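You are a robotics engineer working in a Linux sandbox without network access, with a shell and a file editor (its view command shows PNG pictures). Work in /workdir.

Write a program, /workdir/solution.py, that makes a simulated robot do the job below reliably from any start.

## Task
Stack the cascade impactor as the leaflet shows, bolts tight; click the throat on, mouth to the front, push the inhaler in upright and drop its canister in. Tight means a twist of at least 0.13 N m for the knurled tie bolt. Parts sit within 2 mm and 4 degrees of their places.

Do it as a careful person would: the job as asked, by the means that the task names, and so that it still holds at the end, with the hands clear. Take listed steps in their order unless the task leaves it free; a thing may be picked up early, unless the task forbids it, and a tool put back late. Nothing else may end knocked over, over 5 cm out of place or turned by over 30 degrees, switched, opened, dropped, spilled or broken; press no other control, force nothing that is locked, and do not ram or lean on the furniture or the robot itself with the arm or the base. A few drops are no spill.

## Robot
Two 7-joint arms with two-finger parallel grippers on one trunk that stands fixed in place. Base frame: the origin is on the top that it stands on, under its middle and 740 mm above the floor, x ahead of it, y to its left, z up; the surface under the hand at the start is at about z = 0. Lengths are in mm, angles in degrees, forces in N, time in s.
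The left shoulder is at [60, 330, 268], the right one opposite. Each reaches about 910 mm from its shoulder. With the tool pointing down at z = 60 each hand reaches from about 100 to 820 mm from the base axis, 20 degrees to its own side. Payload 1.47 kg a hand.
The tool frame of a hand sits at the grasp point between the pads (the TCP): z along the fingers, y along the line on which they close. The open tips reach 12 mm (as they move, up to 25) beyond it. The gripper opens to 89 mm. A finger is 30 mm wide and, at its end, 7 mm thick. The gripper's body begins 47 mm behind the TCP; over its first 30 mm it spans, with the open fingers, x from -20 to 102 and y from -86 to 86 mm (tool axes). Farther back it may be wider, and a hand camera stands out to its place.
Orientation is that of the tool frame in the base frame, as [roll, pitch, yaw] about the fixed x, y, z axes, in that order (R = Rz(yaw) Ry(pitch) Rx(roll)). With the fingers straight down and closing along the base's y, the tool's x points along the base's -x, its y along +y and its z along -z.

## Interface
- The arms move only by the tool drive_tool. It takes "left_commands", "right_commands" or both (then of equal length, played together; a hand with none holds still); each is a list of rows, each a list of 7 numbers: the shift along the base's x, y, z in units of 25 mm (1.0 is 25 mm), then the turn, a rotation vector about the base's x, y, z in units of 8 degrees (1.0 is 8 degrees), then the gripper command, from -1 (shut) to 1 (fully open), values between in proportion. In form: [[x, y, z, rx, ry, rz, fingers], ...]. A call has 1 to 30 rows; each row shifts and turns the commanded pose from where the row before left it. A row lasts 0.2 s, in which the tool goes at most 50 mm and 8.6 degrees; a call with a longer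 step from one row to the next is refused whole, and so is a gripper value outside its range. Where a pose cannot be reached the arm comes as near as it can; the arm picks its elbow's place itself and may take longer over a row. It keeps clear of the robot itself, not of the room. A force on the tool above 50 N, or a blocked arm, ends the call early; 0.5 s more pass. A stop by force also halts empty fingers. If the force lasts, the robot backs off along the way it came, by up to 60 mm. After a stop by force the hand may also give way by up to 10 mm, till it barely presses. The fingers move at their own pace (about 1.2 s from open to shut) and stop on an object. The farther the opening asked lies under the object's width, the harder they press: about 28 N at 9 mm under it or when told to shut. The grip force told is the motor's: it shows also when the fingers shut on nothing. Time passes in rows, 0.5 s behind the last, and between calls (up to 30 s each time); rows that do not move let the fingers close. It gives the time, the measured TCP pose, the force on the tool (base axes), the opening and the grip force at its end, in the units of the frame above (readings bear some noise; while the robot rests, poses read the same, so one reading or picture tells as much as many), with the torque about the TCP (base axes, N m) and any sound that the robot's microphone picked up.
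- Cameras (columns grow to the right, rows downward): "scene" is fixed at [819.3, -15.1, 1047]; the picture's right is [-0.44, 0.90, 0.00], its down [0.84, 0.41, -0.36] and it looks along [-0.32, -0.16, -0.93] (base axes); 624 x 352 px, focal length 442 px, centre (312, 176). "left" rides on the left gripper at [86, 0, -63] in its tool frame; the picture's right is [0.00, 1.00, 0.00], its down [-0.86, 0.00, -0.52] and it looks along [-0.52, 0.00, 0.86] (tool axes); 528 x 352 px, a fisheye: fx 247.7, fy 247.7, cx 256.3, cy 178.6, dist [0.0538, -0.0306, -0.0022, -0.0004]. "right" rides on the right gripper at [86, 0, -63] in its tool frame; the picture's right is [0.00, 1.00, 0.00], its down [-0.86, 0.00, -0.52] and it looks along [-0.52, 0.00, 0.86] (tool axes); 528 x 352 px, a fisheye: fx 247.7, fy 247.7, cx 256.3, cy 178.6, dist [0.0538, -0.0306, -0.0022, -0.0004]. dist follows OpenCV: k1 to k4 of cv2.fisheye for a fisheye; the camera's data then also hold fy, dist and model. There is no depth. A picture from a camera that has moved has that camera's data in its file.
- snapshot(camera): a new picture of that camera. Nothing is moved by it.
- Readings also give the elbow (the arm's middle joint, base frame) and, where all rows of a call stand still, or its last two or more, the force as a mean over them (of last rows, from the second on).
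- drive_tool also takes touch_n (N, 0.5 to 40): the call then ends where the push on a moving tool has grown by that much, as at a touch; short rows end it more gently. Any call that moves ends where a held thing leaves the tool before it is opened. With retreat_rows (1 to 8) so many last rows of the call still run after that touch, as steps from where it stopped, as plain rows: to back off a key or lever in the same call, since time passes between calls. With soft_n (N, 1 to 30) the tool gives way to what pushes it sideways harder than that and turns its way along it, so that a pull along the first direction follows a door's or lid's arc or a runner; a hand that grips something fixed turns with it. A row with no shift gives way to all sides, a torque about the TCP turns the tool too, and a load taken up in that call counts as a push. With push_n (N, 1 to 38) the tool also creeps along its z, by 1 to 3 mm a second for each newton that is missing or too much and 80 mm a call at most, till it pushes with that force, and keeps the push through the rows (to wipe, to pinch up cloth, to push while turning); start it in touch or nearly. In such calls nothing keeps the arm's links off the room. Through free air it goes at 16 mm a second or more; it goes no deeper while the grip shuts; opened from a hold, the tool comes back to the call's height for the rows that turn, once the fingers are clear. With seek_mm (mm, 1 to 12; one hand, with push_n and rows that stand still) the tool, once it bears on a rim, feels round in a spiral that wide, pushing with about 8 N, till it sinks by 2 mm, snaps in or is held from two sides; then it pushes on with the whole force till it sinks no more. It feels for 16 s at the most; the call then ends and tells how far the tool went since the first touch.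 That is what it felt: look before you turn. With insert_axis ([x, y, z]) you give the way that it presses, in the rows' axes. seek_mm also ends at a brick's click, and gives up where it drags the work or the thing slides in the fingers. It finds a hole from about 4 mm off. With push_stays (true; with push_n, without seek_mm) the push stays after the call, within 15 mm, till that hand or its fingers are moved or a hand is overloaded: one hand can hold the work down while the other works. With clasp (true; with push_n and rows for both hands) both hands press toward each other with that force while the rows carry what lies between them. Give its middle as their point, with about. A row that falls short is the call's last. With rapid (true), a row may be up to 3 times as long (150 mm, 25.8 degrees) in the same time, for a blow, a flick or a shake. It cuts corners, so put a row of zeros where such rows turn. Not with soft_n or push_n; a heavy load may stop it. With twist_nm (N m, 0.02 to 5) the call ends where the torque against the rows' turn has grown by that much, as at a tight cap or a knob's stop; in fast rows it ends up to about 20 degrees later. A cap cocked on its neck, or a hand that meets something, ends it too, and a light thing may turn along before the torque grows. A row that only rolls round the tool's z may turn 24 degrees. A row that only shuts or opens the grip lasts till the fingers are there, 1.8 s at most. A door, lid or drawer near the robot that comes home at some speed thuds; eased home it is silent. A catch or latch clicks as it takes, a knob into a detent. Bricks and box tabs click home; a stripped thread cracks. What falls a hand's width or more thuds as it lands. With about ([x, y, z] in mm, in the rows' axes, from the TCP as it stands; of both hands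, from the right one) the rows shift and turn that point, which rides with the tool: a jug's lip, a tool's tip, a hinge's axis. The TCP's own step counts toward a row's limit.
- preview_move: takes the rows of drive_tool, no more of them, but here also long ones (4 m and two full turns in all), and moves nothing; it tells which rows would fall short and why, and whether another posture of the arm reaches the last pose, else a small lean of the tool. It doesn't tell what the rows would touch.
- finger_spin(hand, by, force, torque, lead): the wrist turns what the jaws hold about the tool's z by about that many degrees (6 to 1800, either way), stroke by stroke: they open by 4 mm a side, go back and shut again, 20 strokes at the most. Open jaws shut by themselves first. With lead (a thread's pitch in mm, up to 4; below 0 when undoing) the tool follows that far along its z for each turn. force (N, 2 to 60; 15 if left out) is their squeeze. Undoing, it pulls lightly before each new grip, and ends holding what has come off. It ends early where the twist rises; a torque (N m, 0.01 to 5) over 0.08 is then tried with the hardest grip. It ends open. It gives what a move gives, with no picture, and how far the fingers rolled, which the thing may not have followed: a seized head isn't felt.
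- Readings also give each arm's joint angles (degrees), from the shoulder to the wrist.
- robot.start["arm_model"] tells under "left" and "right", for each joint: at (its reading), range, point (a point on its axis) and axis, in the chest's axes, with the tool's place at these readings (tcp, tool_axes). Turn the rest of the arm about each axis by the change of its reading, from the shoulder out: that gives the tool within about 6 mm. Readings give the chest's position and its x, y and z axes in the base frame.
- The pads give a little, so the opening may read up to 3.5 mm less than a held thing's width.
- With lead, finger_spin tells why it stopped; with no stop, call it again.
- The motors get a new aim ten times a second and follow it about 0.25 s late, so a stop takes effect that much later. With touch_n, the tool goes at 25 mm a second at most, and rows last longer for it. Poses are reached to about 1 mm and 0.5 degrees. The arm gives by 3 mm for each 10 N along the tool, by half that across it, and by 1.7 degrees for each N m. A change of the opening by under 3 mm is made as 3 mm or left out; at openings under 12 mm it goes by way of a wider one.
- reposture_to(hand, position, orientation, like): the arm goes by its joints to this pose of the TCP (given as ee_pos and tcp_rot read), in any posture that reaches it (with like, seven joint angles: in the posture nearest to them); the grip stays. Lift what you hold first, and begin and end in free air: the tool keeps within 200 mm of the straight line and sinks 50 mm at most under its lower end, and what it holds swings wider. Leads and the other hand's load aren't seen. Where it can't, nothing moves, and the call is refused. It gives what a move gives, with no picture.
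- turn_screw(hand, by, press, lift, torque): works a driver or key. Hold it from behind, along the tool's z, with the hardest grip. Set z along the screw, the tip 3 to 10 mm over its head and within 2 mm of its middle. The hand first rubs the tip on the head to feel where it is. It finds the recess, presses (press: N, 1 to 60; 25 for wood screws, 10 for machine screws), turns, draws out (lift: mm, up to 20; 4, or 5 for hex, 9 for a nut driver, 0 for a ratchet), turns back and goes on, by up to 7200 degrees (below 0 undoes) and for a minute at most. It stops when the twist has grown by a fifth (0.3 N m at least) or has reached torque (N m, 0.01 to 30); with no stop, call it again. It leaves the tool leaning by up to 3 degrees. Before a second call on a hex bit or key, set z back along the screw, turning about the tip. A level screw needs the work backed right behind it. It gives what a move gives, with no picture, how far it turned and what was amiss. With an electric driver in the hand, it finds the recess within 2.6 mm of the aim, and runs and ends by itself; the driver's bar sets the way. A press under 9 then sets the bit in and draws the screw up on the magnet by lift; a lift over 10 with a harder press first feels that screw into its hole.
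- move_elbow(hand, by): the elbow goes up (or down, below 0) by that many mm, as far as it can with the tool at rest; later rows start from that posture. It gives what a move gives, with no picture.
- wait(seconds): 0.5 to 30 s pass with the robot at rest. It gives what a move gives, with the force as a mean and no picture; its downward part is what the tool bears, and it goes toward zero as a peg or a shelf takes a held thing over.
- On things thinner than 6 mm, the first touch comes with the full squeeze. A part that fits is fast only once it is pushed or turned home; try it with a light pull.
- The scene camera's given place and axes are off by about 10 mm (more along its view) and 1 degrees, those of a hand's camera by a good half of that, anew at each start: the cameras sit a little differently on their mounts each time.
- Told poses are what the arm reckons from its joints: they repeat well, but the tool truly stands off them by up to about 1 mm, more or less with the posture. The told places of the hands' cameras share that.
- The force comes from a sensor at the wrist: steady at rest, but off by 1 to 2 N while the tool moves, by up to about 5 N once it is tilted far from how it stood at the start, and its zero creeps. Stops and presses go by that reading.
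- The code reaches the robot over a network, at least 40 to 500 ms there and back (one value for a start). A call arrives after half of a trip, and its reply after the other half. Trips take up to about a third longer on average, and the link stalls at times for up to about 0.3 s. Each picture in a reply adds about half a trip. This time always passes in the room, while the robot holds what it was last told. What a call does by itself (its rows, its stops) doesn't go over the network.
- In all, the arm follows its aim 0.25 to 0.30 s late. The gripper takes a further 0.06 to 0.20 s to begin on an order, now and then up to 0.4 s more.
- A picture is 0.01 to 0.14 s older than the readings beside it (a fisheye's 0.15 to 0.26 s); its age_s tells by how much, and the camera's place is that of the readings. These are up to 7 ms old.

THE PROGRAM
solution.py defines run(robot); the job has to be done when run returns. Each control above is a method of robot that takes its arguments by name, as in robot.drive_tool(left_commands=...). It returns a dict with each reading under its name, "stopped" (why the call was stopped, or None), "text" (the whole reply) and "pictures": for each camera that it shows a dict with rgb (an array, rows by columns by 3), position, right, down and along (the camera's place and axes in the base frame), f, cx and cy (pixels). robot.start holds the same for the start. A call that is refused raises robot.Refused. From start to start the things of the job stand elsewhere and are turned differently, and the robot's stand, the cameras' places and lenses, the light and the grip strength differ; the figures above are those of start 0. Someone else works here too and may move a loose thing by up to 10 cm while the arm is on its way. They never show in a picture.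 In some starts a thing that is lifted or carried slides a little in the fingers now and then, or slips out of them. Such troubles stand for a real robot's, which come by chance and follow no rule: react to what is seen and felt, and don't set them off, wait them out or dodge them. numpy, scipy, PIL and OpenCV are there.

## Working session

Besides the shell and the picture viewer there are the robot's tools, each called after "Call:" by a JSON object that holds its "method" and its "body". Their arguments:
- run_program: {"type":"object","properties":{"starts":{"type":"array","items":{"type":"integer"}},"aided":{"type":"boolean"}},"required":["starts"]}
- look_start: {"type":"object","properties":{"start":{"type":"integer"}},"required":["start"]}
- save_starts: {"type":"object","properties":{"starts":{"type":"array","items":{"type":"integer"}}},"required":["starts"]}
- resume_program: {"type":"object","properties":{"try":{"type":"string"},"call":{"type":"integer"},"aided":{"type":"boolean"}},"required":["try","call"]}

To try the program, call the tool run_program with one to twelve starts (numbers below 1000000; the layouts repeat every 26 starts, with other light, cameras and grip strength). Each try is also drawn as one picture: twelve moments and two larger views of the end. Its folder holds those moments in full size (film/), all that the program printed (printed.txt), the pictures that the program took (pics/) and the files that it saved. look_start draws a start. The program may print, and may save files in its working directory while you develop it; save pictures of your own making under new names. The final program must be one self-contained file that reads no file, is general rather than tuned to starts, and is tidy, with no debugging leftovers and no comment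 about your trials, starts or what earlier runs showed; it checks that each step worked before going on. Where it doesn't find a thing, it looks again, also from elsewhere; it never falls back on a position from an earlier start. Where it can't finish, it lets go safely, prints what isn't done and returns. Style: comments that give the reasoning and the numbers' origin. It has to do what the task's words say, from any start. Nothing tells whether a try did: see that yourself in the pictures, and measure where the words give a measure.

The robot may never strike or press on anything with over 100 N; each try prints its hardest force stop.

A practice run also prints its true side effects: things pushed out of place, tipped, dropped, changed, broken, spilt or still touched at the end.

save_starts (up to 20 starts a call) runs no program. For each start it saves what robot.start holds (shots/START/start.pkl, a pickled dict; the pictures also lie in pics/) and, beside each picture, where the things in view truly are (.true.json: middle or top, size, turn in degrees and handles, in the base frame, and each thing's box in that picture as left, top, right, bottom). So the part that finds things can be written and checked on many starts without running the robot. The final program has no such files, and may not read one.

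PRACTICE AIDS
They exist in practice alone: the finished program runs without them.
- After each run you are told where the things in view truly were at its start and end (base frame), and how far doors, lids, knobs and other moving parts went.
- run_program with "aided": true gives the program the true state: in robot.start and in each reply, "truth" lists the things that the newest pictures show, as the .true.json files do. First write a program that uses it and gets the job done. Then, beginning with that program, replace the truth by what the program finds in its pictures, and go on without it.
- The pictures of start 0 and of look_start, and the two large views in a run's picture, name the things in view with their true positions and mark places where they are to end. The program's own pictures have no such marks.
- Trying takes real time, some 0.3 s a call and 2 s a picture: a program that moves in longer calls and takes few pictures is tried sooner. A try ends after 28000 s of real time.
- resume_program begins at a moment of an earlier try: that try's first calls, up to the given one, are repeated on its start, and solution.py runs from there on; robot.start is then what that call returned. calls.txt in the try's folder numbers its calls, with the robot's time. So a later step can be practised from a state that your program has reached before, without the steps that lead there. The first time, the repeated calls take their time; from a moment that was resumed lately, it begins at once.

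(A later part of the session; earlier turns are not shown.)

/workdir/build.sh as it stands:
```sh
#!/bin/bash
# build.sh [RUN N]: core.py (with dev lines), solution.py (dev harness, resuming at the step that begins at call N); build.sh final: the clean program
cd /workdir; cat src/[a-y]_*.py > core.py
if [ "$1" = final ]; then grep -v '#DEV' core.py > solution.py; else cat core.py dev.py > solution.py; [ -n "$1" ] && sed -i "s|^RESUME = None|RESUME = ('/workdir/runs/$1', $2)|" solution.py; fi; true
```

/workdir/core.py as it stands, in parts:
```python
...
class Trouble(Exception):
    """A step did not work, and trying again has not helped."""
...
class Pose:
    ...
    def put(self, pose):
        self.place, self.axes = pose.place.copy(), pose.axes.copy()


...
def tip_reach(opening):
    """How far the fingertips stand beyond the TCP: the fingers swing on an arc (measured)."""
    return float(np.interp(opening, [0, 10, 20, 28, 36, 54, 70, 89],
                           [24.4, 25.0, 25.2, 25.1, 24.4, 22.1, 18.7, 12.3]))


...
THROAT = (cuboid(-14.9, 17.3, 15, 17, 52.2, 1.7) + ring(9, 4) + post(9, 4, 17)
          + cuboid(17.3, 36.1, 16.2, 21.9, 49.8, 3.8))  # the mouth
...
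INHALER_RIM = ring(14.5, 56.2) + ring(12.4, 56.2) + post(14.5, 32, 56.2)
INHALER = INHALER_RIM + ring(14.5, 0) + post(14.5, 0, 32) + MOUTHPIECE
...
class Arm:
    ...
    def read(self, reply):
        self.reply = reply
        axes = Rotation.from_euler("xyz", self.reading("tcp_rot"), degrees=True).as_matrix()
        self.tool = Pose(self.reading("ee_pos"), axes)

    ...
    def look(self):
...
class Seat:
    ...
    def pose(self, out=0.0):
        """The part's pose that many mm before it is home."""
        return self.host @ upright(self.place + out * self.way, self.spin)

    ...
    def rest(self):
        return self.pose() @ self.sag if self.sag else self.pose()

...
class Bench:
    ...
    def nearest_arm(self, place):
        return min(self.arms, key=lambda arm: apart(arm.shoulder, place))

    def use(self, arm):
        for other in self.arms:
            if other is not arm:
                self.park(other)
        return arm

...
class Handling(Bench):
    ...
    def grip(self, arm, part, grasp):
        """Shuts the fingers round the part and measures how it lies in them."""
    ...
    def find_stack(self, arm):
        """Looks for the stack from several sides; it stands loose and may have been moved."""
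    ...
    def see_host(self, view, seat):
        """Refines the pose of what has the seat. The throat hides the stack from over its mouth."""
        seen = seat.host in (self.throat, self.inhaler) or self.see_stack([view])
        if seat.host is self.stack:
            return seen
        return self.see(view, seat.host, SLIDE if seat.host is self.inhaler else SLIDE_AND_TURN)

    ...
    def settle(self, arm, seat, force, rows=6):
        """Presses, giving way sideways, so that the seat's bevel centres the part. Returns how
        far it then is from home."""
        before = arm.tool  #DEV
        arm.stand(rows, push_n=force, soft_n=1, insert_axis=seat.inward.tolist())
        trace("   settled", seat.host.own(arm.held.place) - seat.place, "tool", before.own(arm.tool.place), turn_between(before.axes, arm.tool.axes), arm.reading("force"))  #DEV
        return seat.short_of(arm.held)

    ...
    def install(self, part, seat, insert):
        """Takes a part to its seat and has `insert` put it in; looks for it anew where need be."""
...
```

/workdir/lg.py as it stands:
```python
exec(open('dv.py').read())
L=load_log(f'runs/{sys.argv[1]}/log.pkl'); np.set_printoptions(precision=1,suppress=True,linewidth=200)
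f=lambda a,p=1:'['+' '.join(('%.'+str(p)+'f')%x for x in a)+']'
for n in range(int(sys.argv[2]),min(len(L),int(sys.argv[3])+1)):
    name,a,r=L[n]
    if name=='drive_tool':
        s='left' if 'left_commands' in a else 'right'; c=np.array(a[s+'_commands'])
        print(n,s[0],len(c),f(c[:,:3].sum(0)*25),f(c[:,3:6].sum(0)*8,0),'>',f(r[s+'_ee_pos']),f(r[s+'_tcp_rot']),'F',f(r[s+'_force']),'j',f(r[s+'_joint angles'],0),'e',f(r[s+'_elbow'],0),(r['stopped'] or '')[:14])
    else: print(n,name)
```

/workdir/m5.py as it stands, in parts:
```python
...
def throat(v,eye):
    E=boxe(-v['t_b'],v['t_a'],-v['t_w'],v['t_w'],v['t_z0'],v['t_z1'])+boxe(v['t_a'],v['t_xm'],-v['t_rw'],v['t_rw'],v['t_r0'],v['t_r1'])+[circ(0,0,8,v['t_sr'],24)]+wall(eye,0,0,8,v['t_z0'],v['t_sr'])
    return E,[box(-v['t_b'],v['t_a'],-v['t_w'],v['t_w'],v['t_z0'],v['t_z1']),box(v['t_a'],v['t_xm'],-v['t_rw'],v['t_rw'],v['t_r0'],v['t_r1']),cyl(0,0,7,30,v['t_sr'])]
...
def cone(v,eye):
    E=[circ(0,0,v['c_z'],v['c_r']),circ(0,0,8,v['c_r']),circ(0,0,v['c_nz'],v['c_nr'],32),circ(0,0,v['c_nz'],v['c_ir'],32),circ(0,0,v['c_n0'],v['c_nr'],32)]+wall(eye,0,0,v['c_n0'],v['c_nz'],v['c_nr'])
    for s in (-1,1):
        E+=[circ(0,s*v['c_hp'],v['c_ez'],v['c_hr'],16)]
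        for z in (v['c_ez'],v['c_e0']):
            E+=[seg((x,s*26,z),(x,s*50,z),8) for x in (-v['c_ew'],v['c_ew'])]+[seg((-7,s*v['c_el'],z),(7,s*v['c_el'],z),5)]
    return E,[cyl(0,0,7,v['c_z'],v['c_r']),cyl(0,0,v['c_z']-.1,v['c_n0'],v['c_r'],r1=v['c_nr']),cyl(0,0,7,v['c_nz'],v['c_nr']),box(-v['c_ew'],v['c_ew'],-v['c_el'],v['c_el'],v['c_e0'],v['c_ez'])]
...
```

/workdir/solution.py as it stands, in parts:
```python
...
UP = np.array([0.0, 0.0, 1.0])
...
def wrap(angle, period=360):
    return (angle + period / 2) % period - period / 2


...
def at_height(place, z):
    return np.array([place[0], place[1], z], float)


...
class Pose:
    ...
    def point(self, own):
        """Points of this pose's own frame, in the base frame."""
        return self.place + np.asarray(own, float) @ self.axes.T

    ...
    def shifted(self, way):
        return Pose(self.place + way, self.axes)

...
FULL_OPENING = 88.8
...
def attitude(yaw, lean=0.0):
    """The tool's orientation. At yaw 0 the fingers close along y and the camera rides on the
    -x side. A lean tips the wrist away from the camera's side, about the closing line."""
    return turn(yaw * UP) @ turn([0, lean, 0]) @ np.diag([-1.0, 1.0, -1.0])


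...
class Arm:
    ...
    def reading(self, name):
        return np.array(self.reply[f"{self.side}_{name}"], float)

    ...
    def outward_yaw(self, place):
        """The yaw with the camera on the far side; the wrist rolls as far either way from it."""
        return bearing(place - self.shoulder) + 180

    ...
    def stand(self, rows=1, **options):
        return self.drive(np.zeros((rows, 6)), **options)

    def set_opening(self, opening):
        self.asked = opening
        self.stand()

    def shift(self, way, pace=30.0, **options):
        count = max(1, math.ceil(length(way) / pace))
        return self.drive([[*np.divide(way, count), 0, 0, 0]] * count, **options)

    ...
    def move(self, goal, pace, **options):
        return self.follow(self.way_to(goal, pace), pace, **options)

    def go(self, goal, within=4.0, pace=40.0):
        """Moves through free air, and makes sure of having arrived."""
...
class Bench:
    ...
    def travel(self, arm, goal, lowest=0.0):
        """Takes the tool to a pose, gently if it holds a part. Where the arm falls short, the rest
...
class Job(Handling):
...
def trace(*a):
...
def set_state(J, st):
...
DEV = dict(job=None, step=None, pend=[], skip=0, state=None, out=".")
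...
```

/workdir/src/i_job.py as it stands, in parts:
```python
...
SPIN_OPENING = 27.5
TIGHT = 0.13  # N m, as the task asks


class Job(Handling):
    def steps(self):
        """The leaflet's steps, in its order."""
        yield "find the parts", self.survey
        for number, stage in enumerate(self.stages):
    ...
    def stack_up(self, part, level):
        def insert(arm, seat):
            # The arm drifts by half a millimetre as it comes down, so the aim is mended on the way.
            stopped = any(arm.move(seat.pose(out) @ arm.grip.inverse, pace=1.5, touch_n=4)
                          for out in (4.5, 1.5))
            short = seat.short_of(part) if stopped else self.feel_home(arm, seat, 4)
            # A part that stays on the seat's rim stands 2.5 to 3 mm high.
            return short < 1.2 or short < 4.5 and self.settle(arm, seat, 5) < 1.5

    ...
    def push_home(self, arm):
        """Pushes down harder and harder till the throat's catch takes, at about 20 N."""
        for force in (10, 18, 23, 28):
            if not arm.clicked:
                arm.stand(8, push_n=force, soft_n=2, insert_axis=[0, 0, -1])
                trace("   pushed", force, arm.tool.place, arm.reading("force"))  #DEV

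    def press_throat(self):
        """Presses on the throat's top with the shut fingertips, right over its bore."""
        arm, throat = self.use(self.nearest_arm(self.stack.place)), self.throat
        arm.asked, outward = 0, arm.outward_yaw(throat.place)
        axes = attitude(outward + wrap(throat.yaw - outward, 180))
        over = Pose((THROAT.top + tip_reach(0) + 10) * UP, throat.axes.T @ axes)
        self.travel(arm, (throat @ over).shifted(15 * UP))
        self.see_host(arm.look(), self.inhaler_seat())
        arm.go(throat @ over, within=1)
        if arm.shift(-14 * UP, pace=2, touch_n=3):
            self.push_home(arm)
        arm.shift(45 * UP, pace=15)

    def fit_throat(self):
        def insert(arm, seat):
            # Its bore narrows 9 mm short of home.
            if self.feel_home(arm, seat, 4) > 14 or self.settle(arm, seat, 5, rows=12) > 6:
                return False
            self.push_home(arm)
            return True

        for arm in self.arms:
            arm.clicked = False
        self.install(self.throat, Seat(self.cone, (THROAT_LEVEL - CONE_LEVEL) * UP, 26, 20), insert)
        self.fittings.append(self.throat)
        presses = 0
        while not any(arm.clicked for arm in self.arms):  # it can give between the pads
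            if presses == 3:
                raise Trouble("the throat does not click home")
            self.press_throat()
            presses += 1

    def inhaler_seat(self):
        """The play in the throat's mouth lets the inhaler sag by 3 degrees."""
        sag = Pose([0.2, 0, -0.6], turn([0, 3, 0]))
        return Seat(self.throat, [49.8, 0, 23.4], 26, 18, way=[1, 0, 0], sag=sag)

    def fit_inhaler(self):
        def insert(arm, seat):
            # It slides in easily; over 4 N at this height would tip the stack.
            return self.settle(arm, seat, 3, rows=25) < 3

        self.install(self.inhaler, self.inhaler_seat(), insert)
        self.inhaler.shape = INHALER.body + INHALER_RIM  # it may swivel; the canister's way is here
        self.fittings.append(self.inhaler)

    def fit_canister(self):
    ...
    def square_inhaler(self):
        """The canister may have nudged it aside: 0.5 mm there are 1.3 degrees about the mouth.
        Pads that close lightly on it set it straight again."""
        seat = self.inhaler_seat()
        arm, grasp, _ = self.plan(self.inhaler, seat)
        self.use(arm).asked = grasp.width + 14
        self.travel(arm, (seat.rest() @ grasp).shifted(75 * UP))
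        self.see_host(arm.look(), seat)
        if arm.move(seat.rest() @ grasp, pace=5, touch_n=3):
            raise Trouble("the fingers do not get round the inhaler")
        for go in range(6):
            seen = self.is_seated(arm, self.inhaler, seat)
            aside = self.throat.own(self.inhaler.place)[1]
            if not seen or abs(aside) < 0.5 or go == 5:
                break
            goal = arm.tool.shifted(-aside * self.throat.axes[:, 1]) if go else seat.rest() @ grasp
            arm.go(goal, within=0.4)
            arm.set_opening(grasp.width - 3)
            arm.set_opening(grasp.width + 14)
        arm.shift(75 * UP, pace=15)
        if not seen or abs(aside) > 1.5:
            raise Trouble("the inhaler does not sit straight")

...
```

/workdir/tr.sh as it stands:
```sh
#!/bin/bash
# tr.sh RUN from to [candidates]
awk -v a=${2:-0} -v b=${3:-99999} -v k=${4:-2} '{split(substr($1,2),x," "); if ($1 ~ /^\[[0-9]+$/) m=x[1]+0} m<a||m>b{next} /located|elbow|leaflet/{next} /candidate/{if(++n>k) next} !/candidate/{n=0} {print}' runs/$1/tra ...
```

View /workdir/v/leaflet.png

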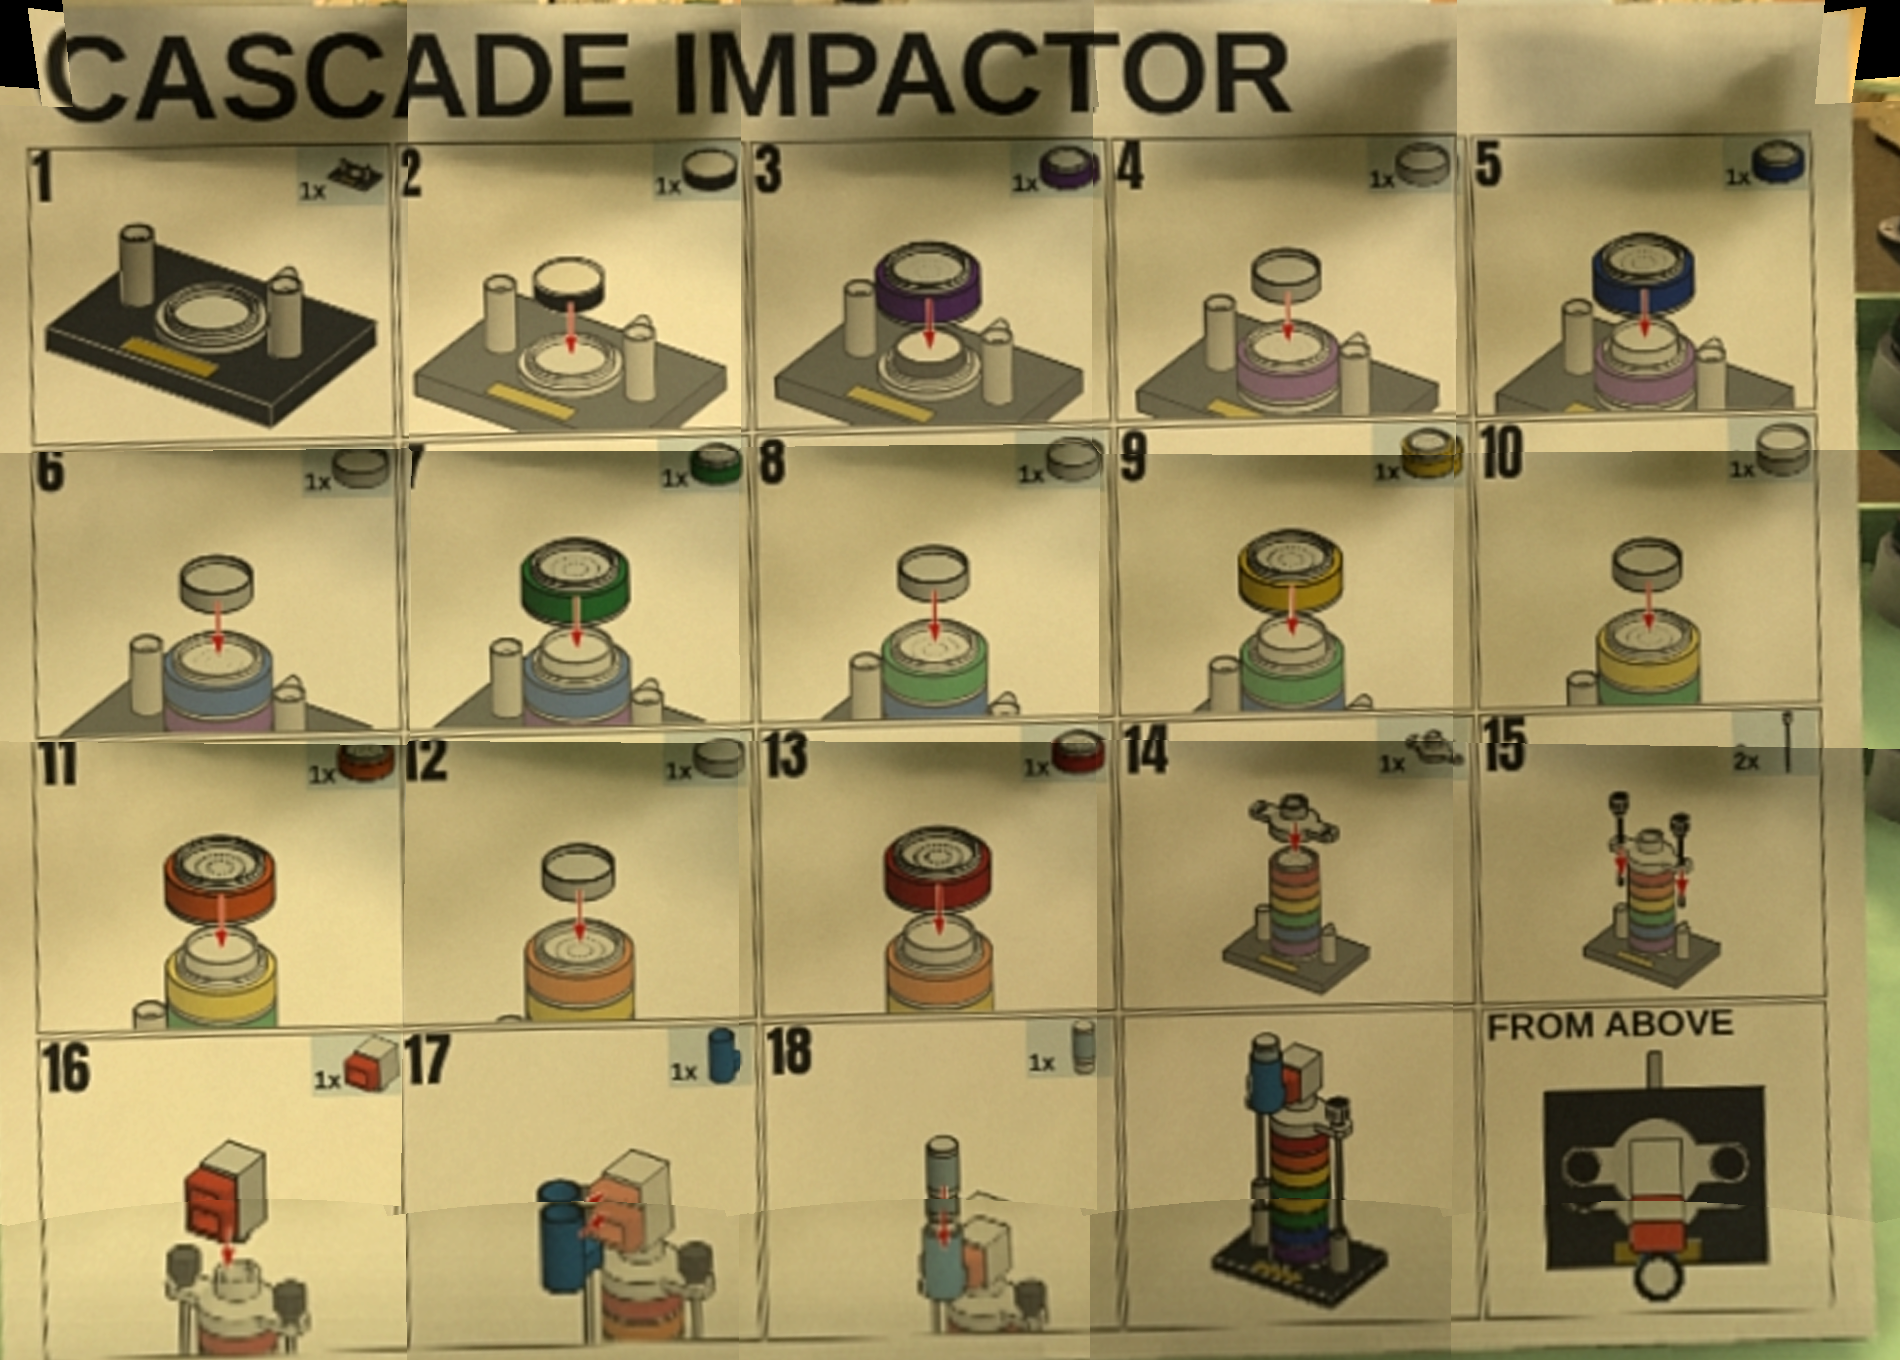

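```bash
cd /workdir; cat runs/028_start0/printed.txt | head -30; cat runs/028_start0/trace.txt 2>/dev/null| tail -20 | cut -c1-200; python3 lg.py 028_start0 650 680 | cut -c1-220; awk '/^def _run/{f=1} f' runs/028_start0/solution.py | head -50
```

```text
calls 660 real 178 cpu 1
[628 1117] in dz0 [ 0.71  0.11 -0.4 ] [ 1.39 -0.15 -2.8 ] [-0.07 -0.07  0.02]
[632 1122] back [15.01  0.84 -1.5 ] [ 0.24 -0.14  0.2 ] [-0.09  0.02  0.01]
[633 1124] in dz-1 [13.68  0.79 -1.5 ] [ 0.37 -0.21  0.2 ] [-0.07  0.04  0.02]
[634 1126] in dz-1 [12.3   0.53 -1.6 ] [ 0.32 -0.43  0.3 ] [-0.08  0.02  0.02]
[635 1127] in dz-1 [10.15  0.05 -1.2 ] [ 0.82 -1.13  0.7 ] [-0.09  0.01  0.03]
[636 1129] in dz-1 [ 9.54  0.41 -0.8 ] [ 0.87 -2.46  0.5 ] [-0.14 -0.02  0.07]
[637 1130] in dz-1 [ 8.18  0.46 -1.  ] [ 0.73 -1.56  0.6 ] [-0.09 -0.01  0.04]
[638 1132] in dz-1 [ 6.19  0.54 -0.9 ] [ 0.58 -2.54  0.5 ] [-0.13 -0.02  0.06]
[639 1134] in dz-1 [ 5.    0.33 -0.8 ] [ 0.85 -1.64  0.4 ] [-0.11 -0.03  0.04]
[640 1136] in dz-1 [ 3.45  0.33 -0.8 ] [ 0.41 -1.13  0.5 ] [-0.08 -0.01  0.03]
[641 1137] in dz-1 [ 1.97  0.45 -0.9 ] [ 0.52 -0.79  0.4 ] [-0.1   0.02  0.02]
[642 1139] in dz-1 [ 0.44  0.35 -0.8 ] [ 0.62 -2.32  0.2 ] [-0.14 -0.01  0.05]
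[646 1144] back [14.13 -0.12  1.7 ] [ 0.34 -0.12 -0.2 ] [-0.09 -0.    0.01]
[647 1145] in dz1 [13.65 -0.25  1.6 ] [ 1.49  0.61 -0.4 ] [-0.09 -0.   -0.02]
[648 1147] in dz1 [12.61 -0.22  0.8 ] [ 3.36 -0.55 -0.9 ] [-0.07 -0.07 -0.01]
[652 1151] back [14.49  0.08 -0.8 ] [ 0.15 -0.17  0.  ] [-0.08 -0.01  0.01]
[654 1156] soft [ 0.08  0.15 -0.6 ] [ 0.21 -0.77  0.3 ] [-0.06  0.03  0.03]
[658 1160] back [14.52 -0.02  0.2 ] [ 0.05 -0.19  0.3 ] [-0.08 -0.    0.02]
[659 1165] push [-0.65  0.16 -0.4 ] [ 3.9  -1.03 -0.3 ] [-0.06 -0.05  0.03]
[660 1170] push [-0.52  0.09 -0.5 ] [ 3.18  0.13 -0.3 ] [-0.07 -0.03  0.02]
650 l 1 [1.6 0.2 -1.5] [0 -0 0] > [604.9 -115.7 208.6] [-179.8 13.0 165.4] F [-0.1 0.3 0.1] j [35 40 9 67 -13 62 -148] e [243 191 458] 
651 l 1 [-1.0 -0.9 0.3] [-0 0 0] > [604.1 -117.2 209.8] [-179.8 13.0 165.4] F [0.3 0.3 0.0] j [35 40 9 66 -13 62 -148] e [242 190 457] 
652 l 1 [-0.2 0.6 -0.9] [-0 0 0] > [603.4 -116.4 208.1] [-179.8 13.0 165.4] F [0.1 0.4 -0.1] j [35 40 9 67 -13 62 -148] e [242 191 458] 
653 l 10 [-13.5 3.6 0.0] [0 0 0] > [589.5 -112.6 208.4] [-179.8 13.0 165.4] F [0.3 0.1 -0.1] j [35 37 9 72 -13 60 -147] e [233 198 471] 
654 l 3 [0.0 0.0 0.0] [0 0 0] > [589.5 -112.6 208.3] [-179.8 13.0 165.4] F [0.0 -0.2 0.2] j [35 37 9 72 -13 60 -147] e [233 198 471] 
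655 l 5 [14.4 -3.9 0.0] [0 0 0] > [603.7 -116.1 208.2] [-179.8 13.0 165.4] F [0.1 0.4 -0.2] j [35 40 9 67 -13 62 -148] e [242 191 458] 
656 l 1 [0.2 -0.5 0.7] [-0 0 0] > [604.1 -117.3 209.6] [-179.8 13.0 165.4] F [0.1 0.2 -0.2] j [35 40 9 66 -13 62 -148] e [243 191 457] 
657 l 1 [-0.2 0.7 -0.7] [-0 0 0] > [603.6 -116.2 207.8] [-179.8 13.0 165.4] F [0.1 0.4 0.0] j [35 40 9 67 -13 62 -148] e [242 191 458] 
658 l 1 [0.3 -0.4 1.1] [-0 -0 0] > [603.4 -116.5 209.1] [-179.8 13.0 165.4] F [0.0 0.4 0.2] j [35 40 9 67 -13 62 -148] e [242 191 458] 
659 l 20 [0.0 0.0 0.0] [0 0 0] > [588.8 -112.4 208.5] [-179.7 13.2 165.4] F [3.5 -1.4 -0.4] j [35 36 10 73 -14 60 -147] e [232 199 473] 
660 l 20 [0.0 0.0 0.0] [0 0 0] > [588.9 -112.5 208.4] [-179.8 13.1 165.4] F [3.1 -0.1 -0.4] j [35 37 10 73 -14 60 -147] e [232 199 472] 
def _run(robot):
    arm=Arm(robot,'left'); arm.asked=0; arm.stand(3); F0=arm.reading('force'); p0=arm.tool.place
    A=turn(-15*UP); ex=A[:,0]
    def rep(t): trace(t,(arm.tool.place-p0)@A+[20,0,0],(arm.reading('force')-F0)@A,arm.reading('ft_torque')@A)
    def back(dy=0,dz=0):
        arm.shift(-ex*(((arm.tool.place-p0)@A)[0]+5),3); arm.go(Pose(p0-5*ex+dy*A[:,1]+dz*UP,R0),within=0.4); rep('back')
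    R0=arm.tool.axes
    for dz in (0,-1,1):
        back(0,dz)
        for k in range(10):
            arm.drive([[*(-1.5*ex),0,0,0]]+[np.zeros(6)]*3); rep('in dz%d'%dz)
            if ((arm.reading('force')-F0)@ex)>3: break
    back()
    arm.shift(-ex*14,1.5,soft_n=1); arm.stand(3); rep('soft')
    back()
    arm.stand(20,push_n=3,soft_n=1,insert_axis=[float(x) for x in -ex]); rep('push')
    arm.stand(20,push_n=3,soft_n=1,insert_axis=[float(x) for x in -ex]); rep('push')
```

```bash
cd /workdir; ./build.sh 042_start136 663; cat > exp5.py <<'E'


def _run(robot):
    J = Job(robot); DEV["job"] = J; DEV["step"] = "pinch"
    set_state(J, DEV["state"])
    arm = J.arms[0]; throat = J.throat
    def truth(tag):
        T = robot.snapshot(camera=arm.side).get("truth") or []
        trace(tag, [t for t in T if t["name"] in ("throat", "test inhaler", "impactor base")])
    outward = arm.outward_yaw(throat.place)
    axes = attitude(outward + wrap(throat.yaw + 90 - outward, 180))
    goal = Pose(at_height(throat.point([24.7, 0, 0]), 193.5), axes)
    arm.asked = FULL_OPENING
    J.travel(arm, goal.shifted(70 * UP)); truth("before")
    arm.go(goal.shifted(52 * UP), within=0.6)
    trace("down", arm.move(goal, pace=4, touch_n=3), arm.reading("force"))
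    for opening in (76, 72, 60, 0):
        arm.asked = opening; arm.stand(6, soft_n=1)
        trace("pinch", opening, arm.opening, float(arm.reading("grip_force")), arm.reply.get("heard"), arm.reading("force"))
        truth("  held")
    arm.set_opening(FULL_OPENING); truth("open")
    arm.shift(70 * UP, pace=15); truth("after")
E
cat exp5.py >> solution.py
```

```text
(no output)
```

Call:
{"method": "resume_program", "body": {"try": "042_start136", "call": 663, "aided": true}}

```text
start 136: the program ran to its end; ended at 1207 s after 18 calls; force stops 0; side effects: none; picture: runs/043_start136/film.png
truly, at the start (base frame, mm): impactor base middle [361.0, -99.0, 26.0], turned 138.0 degrees; black filter cassette middle [242.0, 154.0, 14.0], turned 135.0 degrees; purple impactor stage middle [550.0, -414.0, 19.0], turned 132.0 degrees; collection cup middle [290.0, 106.0, 14.0], turned 135.0 degrees; blue impactor stage middle [615.0, -356.0, 19.0], turned 132.0 degrees; collection cup middle [338.0, 58.0, 14.0], turned 135.0 degrees; green impactor stage middle [492.0, -350.0, 19.0], turned 132.0 degrees; collection cup middle [564.0, -171.0, 14.0], turned 132.0 degrees; yellow impactor stage middle [499.0, -228.0, 19.0], turned 132.0 degrees; collection cup middle [621.0, -234.0, 14.0], turned 132.0 degrees; orange impactor stage middle [435.0, -287.0, 19.0], turned 132.0 degrees; collection cup middle [678.0, -297.0, 14.0], turned 132.0 degrees; red impactor stage middle [557.0, -292.0, 19.0], turned 132.0 degrees; inlet cone middle [190.0, -39.0, 26.0], turned 135.0 degrees; test inhaler middle [274.0, 13.0, 36.0], turned 135.0 degrees; test canister middle [209.0, 84.0, 36.0], turned 135.0 degrees
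truly, at the end (base frame, mm): impactor base middle [361.0, -98.0, 26.0], turned 137.0 degrees; purple impactor stage middle [369.0, -90.0, 31.0], turned 135.0 degrees; blue impactor stage middle [368.0, -90.0, 49.0], turned 120.0 degrees; green impactor stage middle [368.0, -90.0, 67.0], turned 165.0 degrees; yellow impactor stage middle [368.0, -90.0, 85.0], turned 150.0 degrees; orange impactor stage middle [369.0, -90.0, 103.0], turned 166.0 degrees; red impactor stage middle [369.0, -91.0, 121.0], turned 167.0 degrees; inlet cone middle [369.0, -90.0, 145.0], turned 138.0 degrees; test inhaler middle [398.0, -58.0, 199.0], turned 138.0 degrees; test canister middle [209.0, 84.0, 36.0], turned 135.0 degrees; knurled tie bolt middle [337.0, -61.0, 103.0], turned 130.0 degrees; knurled tie bolt middle [400.0, -119.0, 103.0], turned -158.0 degrees; throat middle [376.0, -82.0, 175.0], turned 139.0 degrees; impactor leaflet middle [328.0, -493.0, 133.0], turned 141.0 degrees; inlet board middle [202.0, 60.0, 33.0], turned 135.0 degrees; stage board middle [555.0, -294.0, 4.0], turned 132.0 degrees
calls 681 real 71 cpu 1
```

```bash
cd /workdir; python3 - <<'E'
import re
for l in open('runs/043_start136/trace.txt'):
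    print(re.sub(r"'size': \[[^\]]*\], |'name': |'centre': |'foot_top_z': ","",l.strip())[:330])
E
```

```text
[665 1174] before [{'impactor base', [361.0, -98.0, 26.0], 'yaw': 137.0, 'tilt': 0, [0.0, 52.0]}, {'test inhaler', [398.0, -58.0, 199.0], 'yaw': 139.0, 'tilt': 3, [169.0, 228.0]}, {'throat', [376.0, -82.0, 175.0], 'yaw': 139.0, 'tilt': 0, [151.0, 200.0]}]
[669 1180] down None [ 0.7 -0.6  1.5]
[670 1182] pinch 76 79.60 8.50 None [ 0.9 -0.3  1.5]
[671 1182]   held [{'impactor base', [361.0, -98.0, 26.0], 'yaw': 137.0, 'tilt': 0, [0.0, 52.0]}, {'test inhaler', [397.0, -59.0, 199.0], 'yaw': 139.0, 'tilt': 0, [171.0, 227.0]}, {'throat', [376.0, -82.0, 175.0], 'yaw': 139.0, 'tilt': 0, [151.0, 200.0]}]
[672 1189] pinch 72 79.20 27.30 None [ 1.  -0.3  1.5]
[673 1189]   held [{'impactor base', [361.0, -98.0, 26.0], 'yaw': 137.0, 'tilt': 0, [0.0, 52.0]}, {'test inhaler', [397.0, -59.0, 199.0], 'yaw': 138.0, 'tilt': 0, [171.0, 227.0]}, {'throat', [376.0, -82.0, 175.0], 'yaw': 139.0, 'tilt': 0, [151.0, 200.0]}]
[674 1196] pinch 60 79.20 27.70 None [ 0.9 -0.3  1.7]
[675 1196]   held [{'impactor base', [361.0, -98.0, 26.0], 'yaw': 137.0, 'tilt': 0, [0.0, 52.0]}, {'test inhaler', [397.0, -59.0, 199.0], 'yaw': 138.0, 'tilt': 0, [171.0, 227.0]}, {'throat', [376.0, -82.0, 175.0], 'yaw': 139.0, 'tilt': 0, [151.0, 200.0]}]
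[676 1203] pinch 0 79.20 26.90 None [ 0.3 -1.1  1.6]
[677 1203]   held [{'impactor base', [361.0, -98.0, 26.0], 'yaw': 137.0, 'tilt': 0, [0.0, 52.0]}, {'test inhaler', [397.0, -59.0, 199.0], 'yaw': 138.0, 'tilt': 0, [171.0, 227.0]}, {'throat', [376.0, -82.0, 175.0], 'yaw': 139.0, 'tilt': 0, [151.0, 200.0]}]
[679 1204] open [{'impactor base', [361.0, -98.0, 26.0], 'yaw': 137.0, 'tilt': 0, [0.0, 52.0]}, {'test inhaler', [398.0, -58.0, 199.0], 'yaw': 138.0, 'tilt': 3, [169.0, 228.0]}, {'throat', [376.0, -82.0, 175.0], 'yaw': 139.0, 'tilt': 0, [151.0, 200.0]}]
[681 1206] after [{'impactor base', [361.0, -98.0, 26.0], 'yaw': 137.0, 'tilt': 0, [0.0, 52.0]}, {'test inhaler', [398.0, -58.0, 199.0], 'yaw': 138.0, 'tilt': 3, [169.0, 228.0]}, {'throat', [376.0, -82.0, 175.0], 'yaw': 139.0, 'tilt': 0, [151.0, 200.0]}]
```

```bash
cd /workdir; ./tr.sh 039_start111 741 800 | cut -c1-170 | head -60; python3 -c "
import cv2
a=cv2.imread('runs/039_start111/film.png'); print(a.shape)
h=a.shape[0]; cv2.imwrite('v/a.png',a[int(h*0.55):])"
```

```text
[741 1261]    stack [ 502.58 -104.31] 11.18 0.81
[741 1261]    see cone [-0.02  0.09  0.  ] 0.25 0.70
[741 1261]    see throat [-0.06  0.3   0.  ] -0.07 0.88
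[741 1261]    seated [-0.06  0.3  -0.  ]
[741 1261] STEP push the inhaler in
[741 1261] plan inhaler left toll 1 take 13 goal 0 total 24 lean -6 -6 roll -149 -128 28.30 [550.76 -94.62 170.7 ] tilt 0 0
[744 1268]    see inhaler [-0.09  0.13  0.  ] -0.45 0.93
[746 1270]    see inhaler [-0.19 -0.2   0.  ] -0.12 0.87
[750 1276]    gripped 28.50 28.50 [0.92 0.26 0.2 ]
[751 1276]    see inhaler [-0.29 -0.51  0.  ] 0.00 0.79
[755 1284]    see inhaler [ 0.19 -0.05  0.  ] 0.00 0.82
[755 1284]    see throat [-0.76  0.11  0.  ] -0.23 0.91
[759 1292]    settled [12.83 -0.4   0.56] tool [ 5.07 -1.01 -2.27] [ 0.23 -0.67  0.11] [2.6 0.8 0.5]
[761 1294]    see inhaler [-0.45 -0.05  0.  ] 0.00 0.75
[761 1294]    see throat [ 0.6  -0.16  0.  ] -0.26 0.93
[764 1301]    settled [ 2.83 -0.48  0.61] tool [14.77 -0.3  -2.01] [-0.1  -0.02 -0.01] [ 0.5 -0.1 -0.1]
[767 1304]    see throat [ 0.68 -0.55  0.  ] 1.19 0.71
[767 1304]    see inhaler [ 2.16 -0.52  0.11] 0.00 0.82
[767 1304]    seated [ 2.36 -0.52 -0.6 ]
[767 1304] STEP drop the canister in
[767 1304] plan canister left toll 3 take 12 goal 1 total 15 lean 12 10 roll -57 7 22.70 [554.45 -94.39 185.08] tilt 0 3
[769 1310]    see canister [-0.13 -0.13  0.  ] 0.00 0.94
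[771 1311]    see canister [-0.18 -0.07  0.  ] 0.00 0.91
[775 1316]    gripped 22.90 28.40 [ 0.12 -0.22 -0.23]
[776 1316]    see canister [-0.09  0.02  0.  ] 0.00 0.93
[779 1324]    see canister [ 0.13 -0.27  0.01] 0.00 0.89
[779 1324]    see inhaler [0.33 0.06 0.02] 0.00 0.72
[783 1334]    felt [-0.28  0.41  1.28] [ 0.8  0.1 -0.2]
[786 1336]    see inhaler [-1.7   0.88 -0.09] 0.00 0.72
[786 1336]    see canister [ 0.71 -1.22  0.06] 0.00 0.92
[786 1336]    seated [ 1.23 -0.7   0.06]
[786 1336] STEP set the inhaler straight
[786 1336] plan inhaler left toll 1 take 12 goal 0 total 23 lean -3 -6 roll -128 -128 28.30 [551.26 -94.52 170.7 ] tilt 3 0
[789 1342]    see throat [-0.36  0.29  0.  ] -0.47 0.80
[791 1346]    see throat [-0.45  0.38  0.  ] -0.74 0.79
[791 1346]    see inhaler [ 4.48 -0.39  0.23] 0.00 0.85
[791 1346]    seated [ 4.68 -0.39 -0.6 ]
[792 1349] STEP take the hands away
(1000, 1280, 3)
```

View /workdir/v/a.png

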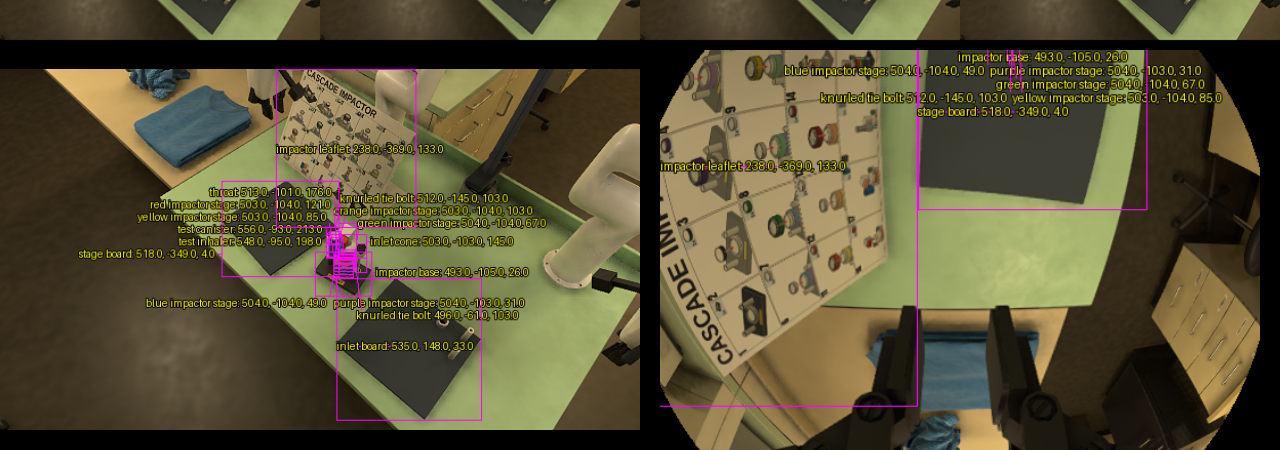

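```bash
cd /workdir; python3 - <<'E'
def sub(f,a,b):
    s=open(f).read(); assert s.count(a)==1,(f,a,s.count(a)); open(f,'w').write(s.replace(a,b))
f='src/i_job.py'
s=open(f).read()
a=s.index('    def press_throat(self):'); b=s.index('    def fit_throat(self):')
s=s[:a]+'''    def hover_over_throat(self, opening, place, twist):
        """Takes the TCP to a place in the throat's frame, by way of a look from above it. Returns
        the arm."""
        arm, throat = self.use(self.nearest_arm(self.stack.place)), self.throat
        arm.asked, outward = opening, arm.outward_yaw(throat.place) - throat.yaw
        hover = Pose(place, attitude(outward + wrap(twist - outward, 180)))
        for _ in range(3):
            self.travel(arm, (throat @ hover).shifted(15 * UP))
            if self.see_host(arm.look(), self.inhaler_seat()):
                arm.go(throat @ hover, within=1)
                return arm
            self.find_stack(arm)
        raise Trouble("the throat was not found on the stack")

    def press_throat(self):
        """Presses on the throat's top with the shut fingertips, right over its bore."""
        arm = self.hover_over_throat(0, (THROAT.top + tip_reach(0) + 10) * UP, 0)
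        if arm.shift(-14 * UP, pace=2, touch_n=3):
            self.push_home(arm)
        arm.shift(45 * UP, pace=15)

'''+s[b:]
open(f,'w').write(s)
sub(f,'''        def insert(arm, seat):
            # Its bore narrows 9 mm short of home.
''','''        def insert(arm, seat):
            # The cone has a degree of play on the bolts; the front is the base's.
            seat.spin = wrap(self.stack.yaw - self.cone.yaw)
            arm.go(seat.pose(seat.near) @ arm.grip.inverse, within=0.5)
            # Its bore narrows 9 mm short of home.
''')
sub(f,'''    def fit_inhaler(self):
        def insert(arm, seat):
            # It slides in easily; over 4 N at this height would tip the stack.
            return self.settle(arm, seat, 3, rows=25) < 3

        self.install(self.inhaler, self.inhaler_seat(), insert)
        self.inhaler.shape = INHALER.body + INHALER_RIM  # it may swivel; the canister's way is here
        self.fittings.append(self.inhaler)
''','''    def pinch_inhaler(self):
        """Presses the inhaler right home, with the other finger behind the throat so that the
        stack bears nothing. The fingers come down on a slant, round the sagging rim."""
        for _ in range(3):
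            arm = self.hover_over_throat(FULL_OPENING, PINCH_PLACE + [6, 0, 60], 90)
            stopped = arm.move(Pose(self.throat.point(PINCH_PLACE), arm.tool.axes), 4, touch_n=3)
            for opening in () if stopped else (PINCH_WIDTH - 3, 0):
                arm.asked = opening
                arm.stand(5, soft_n=1)
            trace("   pinched", arm.opening, arm.reading("force"))  #DEV
            home = abs(arm.opening - PINCH_WIDTH) < 0.8
            arm.set_opening(FULL_OPENING)
            arm.shift(self.throat.axes @ [4, 0, 60], pace=12)
            if home:
                self.inhaler.put(self.inhaler_seat().rest())
                return
        raise Trouble("the inhaler does not go right home")

    def fit_inhaler(self):
        def insert(arm, seat):
            # It slides in easily; over 4 N at this height would tip the stack.
            return self.settle(arm, seat, 3, rows=25) < 6 and self.settle(arm, seat, 3) < 3.5

        self.install(self.inhaler, self.inhaler_seat(), insert)
        self.inhaler.shape = INHALER.body + INHALER_RIM  # it may swivel; the canister's way is here
        self.fittings.append(self.inhaler)
        self.pinch_inhaler()
''')
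sub(f,'''TIGHT = 0.13  # N m, as the task asks
''','''TIGHT = 0.13  # N m, as the task asks

# From the throat's back to the front of an inhaler that is home, as the gripper reads it; and the
# TCP's place for that in the throat's frame, high enough to clear the canister by 7 mm.
PINCH_WIDTH = 79.2
PINCH_PLACE = np.array([24.7, 0, 54.7])
''')
sub(f,'''        """The canister may have nudged it aside: 0.5 mm there are 1.3 degrees about the mouth.
        Pads that close lightly on it set it straight again."""
        seat = self.inhaler_seat()
''','''        """The canister may have nudged it out or aside: 0.4 mm aside are a degree about the mouth.
        Pads that close lightly on its sides set it straight again."""
        self.pinch_inhaler()
        seat = self.inhaler_seat()
''')
sub(f,'abs(aside) < 0.5 or','abs(aside) < 0.4 or')
E
./build.sh 039_start111 714; python3 st.py 039_start111 | tail -1 | cut -c1-900; awk 'length>100' src/*.py | grep -v DEV
```

```text
[(0, 'find the parts'), (36, 'er on the base'), (72, 'e purple stage'), (96, 'the blue stage'), (119, 'the blue stage'), (143, 'he green stage'), (165, 'he green stage'), (188, 'e yellow stage'), (210, 'e yellow stage'), (234, 'e orange stage'), (321, 'e orange stage'), (342, ' the red stage'), (365, ' the red stage'), (387, 'ut the cone on'), (409, 't the bolts in'), (457, 'hten the bolts'), (714, ' the throat on'), (741, 'the inhaler in'), (767, 'he canister in'), (786, 'haler straight'), (792, 'the hands away')]
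```

```bash
cd /workdir; ./build.sh 039_start136 615
```

```text
(no output)
```

Call:
{"method": "resume_program", "body": {"try": "039_start136", "call": 615}}

```text
start 136: the program ran to its end; ended at 1296 s after 104 calls; force stops 0; side effects: none; picture: runs/044_start136/film.png
truly, at the start (base frame, mm): impactor base middle [361.0, -99.0, 26.0], turned 138.0 degrees; black filter cassette middle [242.0, 154.0, 14.0], turned 135.0 degrees; purple impactor stage middle [550.0, -414.0, 19.0], turned 132.0 degrees; collection cup middle [290.0, 106.0, 14.0], turned 135.0 degrees; blue impactor stage middle [615.0, -356.0, 19.0], turned 132.0 degrees; collection cup middle [338.0, 58.0, 14.0], turned 135.0 degrees; green impactor stage middle [492.0, -350.0, 19.0], turned 132.0 degrees; collection cup middle [564.0, -171.0, 14.0], turned 132.0 degrees; yellow impactor stage middle [499.0, -228.0, 19.0], turned 132.0 degrees; collection cup middle [621.0, -234.0, 14.0], turned 132.0 degrees; orange impactor stage middle [435.0, -287.0, 19.0], turned 132.0 degrees; collection cup middle [678.0, -297.0, 14.0], turned 132.0 degrees; red impactor stage middle [557.0, -292.0, 19.0], turned 132.0 degrees; inlet cone middle [190.0, -39.0, 26.0], turned 135.0 degrees; test inhaler middle [274.0, 13.0, 36.0], turned 135.0 degrees; test canister middle [209.0, 84.0, 36.0], turned 135.0 degrees
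truly, at the end (base frame, mm): impactor base middle [361.0, -98.0, 26.0], turned 137.0 degrees; purple impactor stage middle [369.0, -90.0, 31.0], turned 135.0 degrees; blue impactor stage middle [368.0, -90.0, 49.0], turned 120.0 degrees; green impactor stage middle [368.0, -90.0, 67.0], turned 165.0 degrees; yellow impactor stage middle [368.0, -90.0, 85.0], turned 150.0 degrees; orange impactor stage middle [369.0, -90.0, 103.0], turned 166.0 degrees; red impactor stage middle [369.0, -91.0, 121.0], turned 167.0 degrees; inlet cone middle [369.0, -90.0, 145.0], turned 138.0 degrees; test inhaler middle [398.0, -58.0, 199.0], turned 138.0 degrees; test canister middle [404.0, -51.0, 214.0], turned 124.0 degrees; knurled tie bolt middle [337.0, -61.0, 103.0], turned 130.0 degrees; knurled tie bolt middle [400.0, -119.0, 103.0], turned -158.0 degrees; throat middle [376.0, -83.0, 175.0], turned 138.0 degrees; impactor leaflet middle [328.0, -493.0, 133.0], turned 141.0 degrees; stage board middle [555.0, -294.0, 4.0], turned 132.0 degrees
The impactor is assembled.
calls 719 real 277 cpu 5
```

```bash
cd /workdir; ./tr.sh 044_start136 615 800 | cut -c1-170 | grep -v "  stack"; python3 lg.py 044_start136 656 668 | cut -c1-190
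```

```text
[615 1087] STEP click the throat on
[615 1087] plan throat right toll 3 take 19 goal 1 total 20 lean -12 -12 roll -37 11 30 [369.23 -92.26 147.3 ] tilt 0 0
[617 1092]    see throat [ 0.78 -0.54  0.  ] -0.08 0.78
[619 1093]    see throat [ 0.15 -0.2   0.  ] -0.07 0.80
[622 1098]    gripped 29.90 28.00 [-0.06  0.36 -0.4 ]
[623 1098]    see throat [-0.64  0.06  0.  ] 0.00 0.91
[626 1106]    see throat [0.37 0.53 0.  ] 0.00 0.81
[626 1106]    see cone [1.47 1.01 0.  ] -0.46 0.87
[633 1116]    stop stopped in row 16 (right hand): touch None 29.90
[633 1116]    felt [ 0.11 -0.11  1.38] [-0.4  0.   1.4]
[634 1119]    settled [ 0.3  -0.05  1.28] tool [ 0.03 -0.14  0.1 ] [ 0.08 -0.21  0.02] [-0.1 -0.5  4.3]
[635 1122]    pushed 10 [369.7 -89.6 200.5] [-1.  -0.2  8.3]
[636 1124]    stop None snap 29.90
[636 1124]    pushed 18 [369.6 -90.3 199.3] [-0.3 -1.5 17. ]
[639 1127]    see cone [-0.25 -0.01  0.  ] 0.33 0.84
[639 1127]    see throat [ 0.01 -0.08  0.  ] -0.35 0.97
[639 1127]    seated [ 0.01 -0.08 -0.  ]
[639 1127] STEP push the inhaler in
[639 1127] plan inhaler left toll 1 take 11 goal 0 total 20 lean -6 -6 roll -81 -84 28.30 [402.73 -53.39 170.7 ] tilt 0 0
[643 1138]    see inhaler [-0.83  0.19  0.  ] -0.38 0.95
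[645 1140]    see inhaler [0.16 0.2  0.  ] 0.10 0.93
[649 1147]    gripped 28.40 27.50 [ 0.84 -0.74 -0.8 ]
[650 1147]    see inhaler [-0.13 -0.79  0.  ] 0.00 0.83
[654 1155]    see inhaler [ 0.1  -0.02  0.  ] 0.00 0.82
[654 1155]    see throat [-0.98  0.4   0.  ] 0.29 0.81
[656 1162]    settled [ 9.92 -0.64  0.72] tool [ 8.11 -0.41 -1.66] [-0.   0.  -0.1] [ 0.8 -0.1  1.4]
[658 1163]    see inhaler [-0.14 -0.05  0.  ] 0.00 0.84
[658 1163]    see throat [0.6  0.71 0.  ] -0.91 0.89
[661 1172]    settled [3.44 0.04 0.83] tool [14.37  0.29 -1.94] [ 0.01 -0.14  0.29] [ 3.  -0.9  0.9]
[662 1173]    settled [-0.34 -0.47  0.63] tool [ 3.84 -0.55 -0.19] [ 0.14  0.01 -0.09] [2.  1.3 1.8]
[665 1176]    see throat [-0.13 -0.7   0.  ] 1.03 0.80
[665 1176]    see inhaler [ 0.43 -0.77  0.02] 0.00 0.93
[665 1176]    seated [ 0.63 -0.77 -0.6 ]
[669 1187]    see throat [-0.82 -0.72  0.  ] 0.59 0.95
[674 1202]    pinched 79.20 [0.1 0.4 0.8]
[676 1206] STEP drop the canister in
[676 1206] plan canister left toll 3 take 12 goal 1 total 15 lean -12 -10 roll -1 -23 22.70 [402.07 -53.27 185.08] tilt 0 3
[679 1214]    see canister [ 0.29 -0.04  0.  ] 0.00 0.90
[681 1216]    see canister [ 0.21 -0.27  0.  ] 0.00 0.86
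[686 1222]    gripped 22.80 27.90 [-0.65  0.04  0.27]
[687 1222]    see canister [-0.75  0.47  0.  ] 0.00 0.71
[690 1230]    see canister [-0.41  0.63  0.02] 0.00 0.76
[690 1230]    see inhaler [ 1.77 -0.19  0.09] 0.00 0.74
[692 1238]    felt [-1.2  -0.02  2.23] [ 1.1 -0.2  0.6]
[695 1241]    see inhaler [0.43 0.27 0.02] 0.00 0.90
[695 1241]    see canister [ 0.28 -0.39 -0.01] 0.00 0.83
[695 1241]    seated [-0.19 -0.44 -0.01]
[695 1241] STEP set the inhaler straight
[698 1249]    see throat [-0.17 -0.03  0.  ] -0.11 0.93
[703 1265]    pinched 79.20 [0.  0.4 1. ]
[705 1268] plan inhaler left toll 0 take 9 goal 0 total 19 lean 3 0 roll -84 -83 28.30 [401.4  -54.22 170.7 ] tilt 3 0
[709 1278]    see throat [1.39 0.6  0.  ] -0.52 0.77
[711 1282]    see throat [-0.88  0.12  0.  ] 0.25 0.74
[711 1282]    see inhaler [ 2.01 -1.93  0.11] 0.00 0.91
[711 1282]    seated [ 2.22 -1.93 -0.6 ]
[717 1289]    see throat [ 0.2  -0.13  0.  ] -0.27 0.71
[717 1289]    see inhaler [1.44 0.37 0.08] 0.00 0.84
[717 1289]    seated [ 1.65  0.37 -0.6 ]
[718 1291] STEP take the hands away
656 l 25 [0.0 0.0 0.0] [0 0 0] > [411.0 -44.7 204.8] [179.6 6.0 -132.1] F [0.8 -0.1 1.4] j [72 11 -24 108 -2 63 -83] e [113 239 546] 
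657 l 3 [10.8 11.9 0.0] [0 0 0] > [421.7 -31.9 204.5] [179.6 6.0 -132.0] F [0.8 -0.3 1.2] j [70 11 -24 109 -2 62 -85] e [115 242 547] 
658 snapshot
659 l 1 [-4.5 -5.9 -0.1] [-0 -0 -1] > [416.5 -38.3 204.4] [179.6 6.0 -133.1] F [1.1 -0.2 1.1] j [71 11 -24 109 -2 62 -85] e [114 241 547] 
660 l 1 [0.1 0.5 -0.3] [-0 -0 0] > [416.7 -37.9 204.4] [180.0 5.7 -133.0] F [0.8 -0.2 1.1] j [70 10 -24 109 -2 62 -85] e [114 242 547] 
661 l 25 [0.0 0.0 0.0] [0 0 0] > [406.6 -48.3 204.9] [-179.9 5.8 -132.7] F [3.0 -0.9 0.9] j [71 11 -23 109 -2 62 -83] e [112 240 547] 
662 l 6 [0.0 0.0 0.0] [0 0 0] > [404.4 -51.5 204.7] [-180.0 5.9 -132.8] F [2.0 1.3 1.8] j [72 11 -23 108 -2 62 -83] e [112 239 547] 
663 l 1 [0.0 0.0 0.0] [0 0 0] > [403.5 -52.7 204.8] [-180.0 5.9 -132.8] F [1.0 -0.2 1.1] j [72 11 -23 108 -2 62 -83] e [112 238 546] 
664 l 5 [0.0 0.0 72.8] [0 0 0] > [403.7 -52.7 277.8] [-180.0 5.9 -132.8] F [0.7 -0.3 0.9] j [71 8 -22 100 -3 74 -83] e [108 251 551] 
665 snapshot
666 l 16 [26.3 482.3 52.5] [-5 1 63] > [429.2 430.4 329.9] [-179.9 0.1 -69.7] F [0.3 -0.3 1.0] j [43 -30 -45 118 -21 84 -66] e [4 434 541] 
667 move_elbow
668 r 12 [-41.9 361.7 -52.8] [-0 0 -37] > [389.9 -68.5 277.3] [-179.8 0.0 -42.2] F [-0.2 0.6 0.7] j [4 -13 31 120 7 71 74] e [36 -304 564] 
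```

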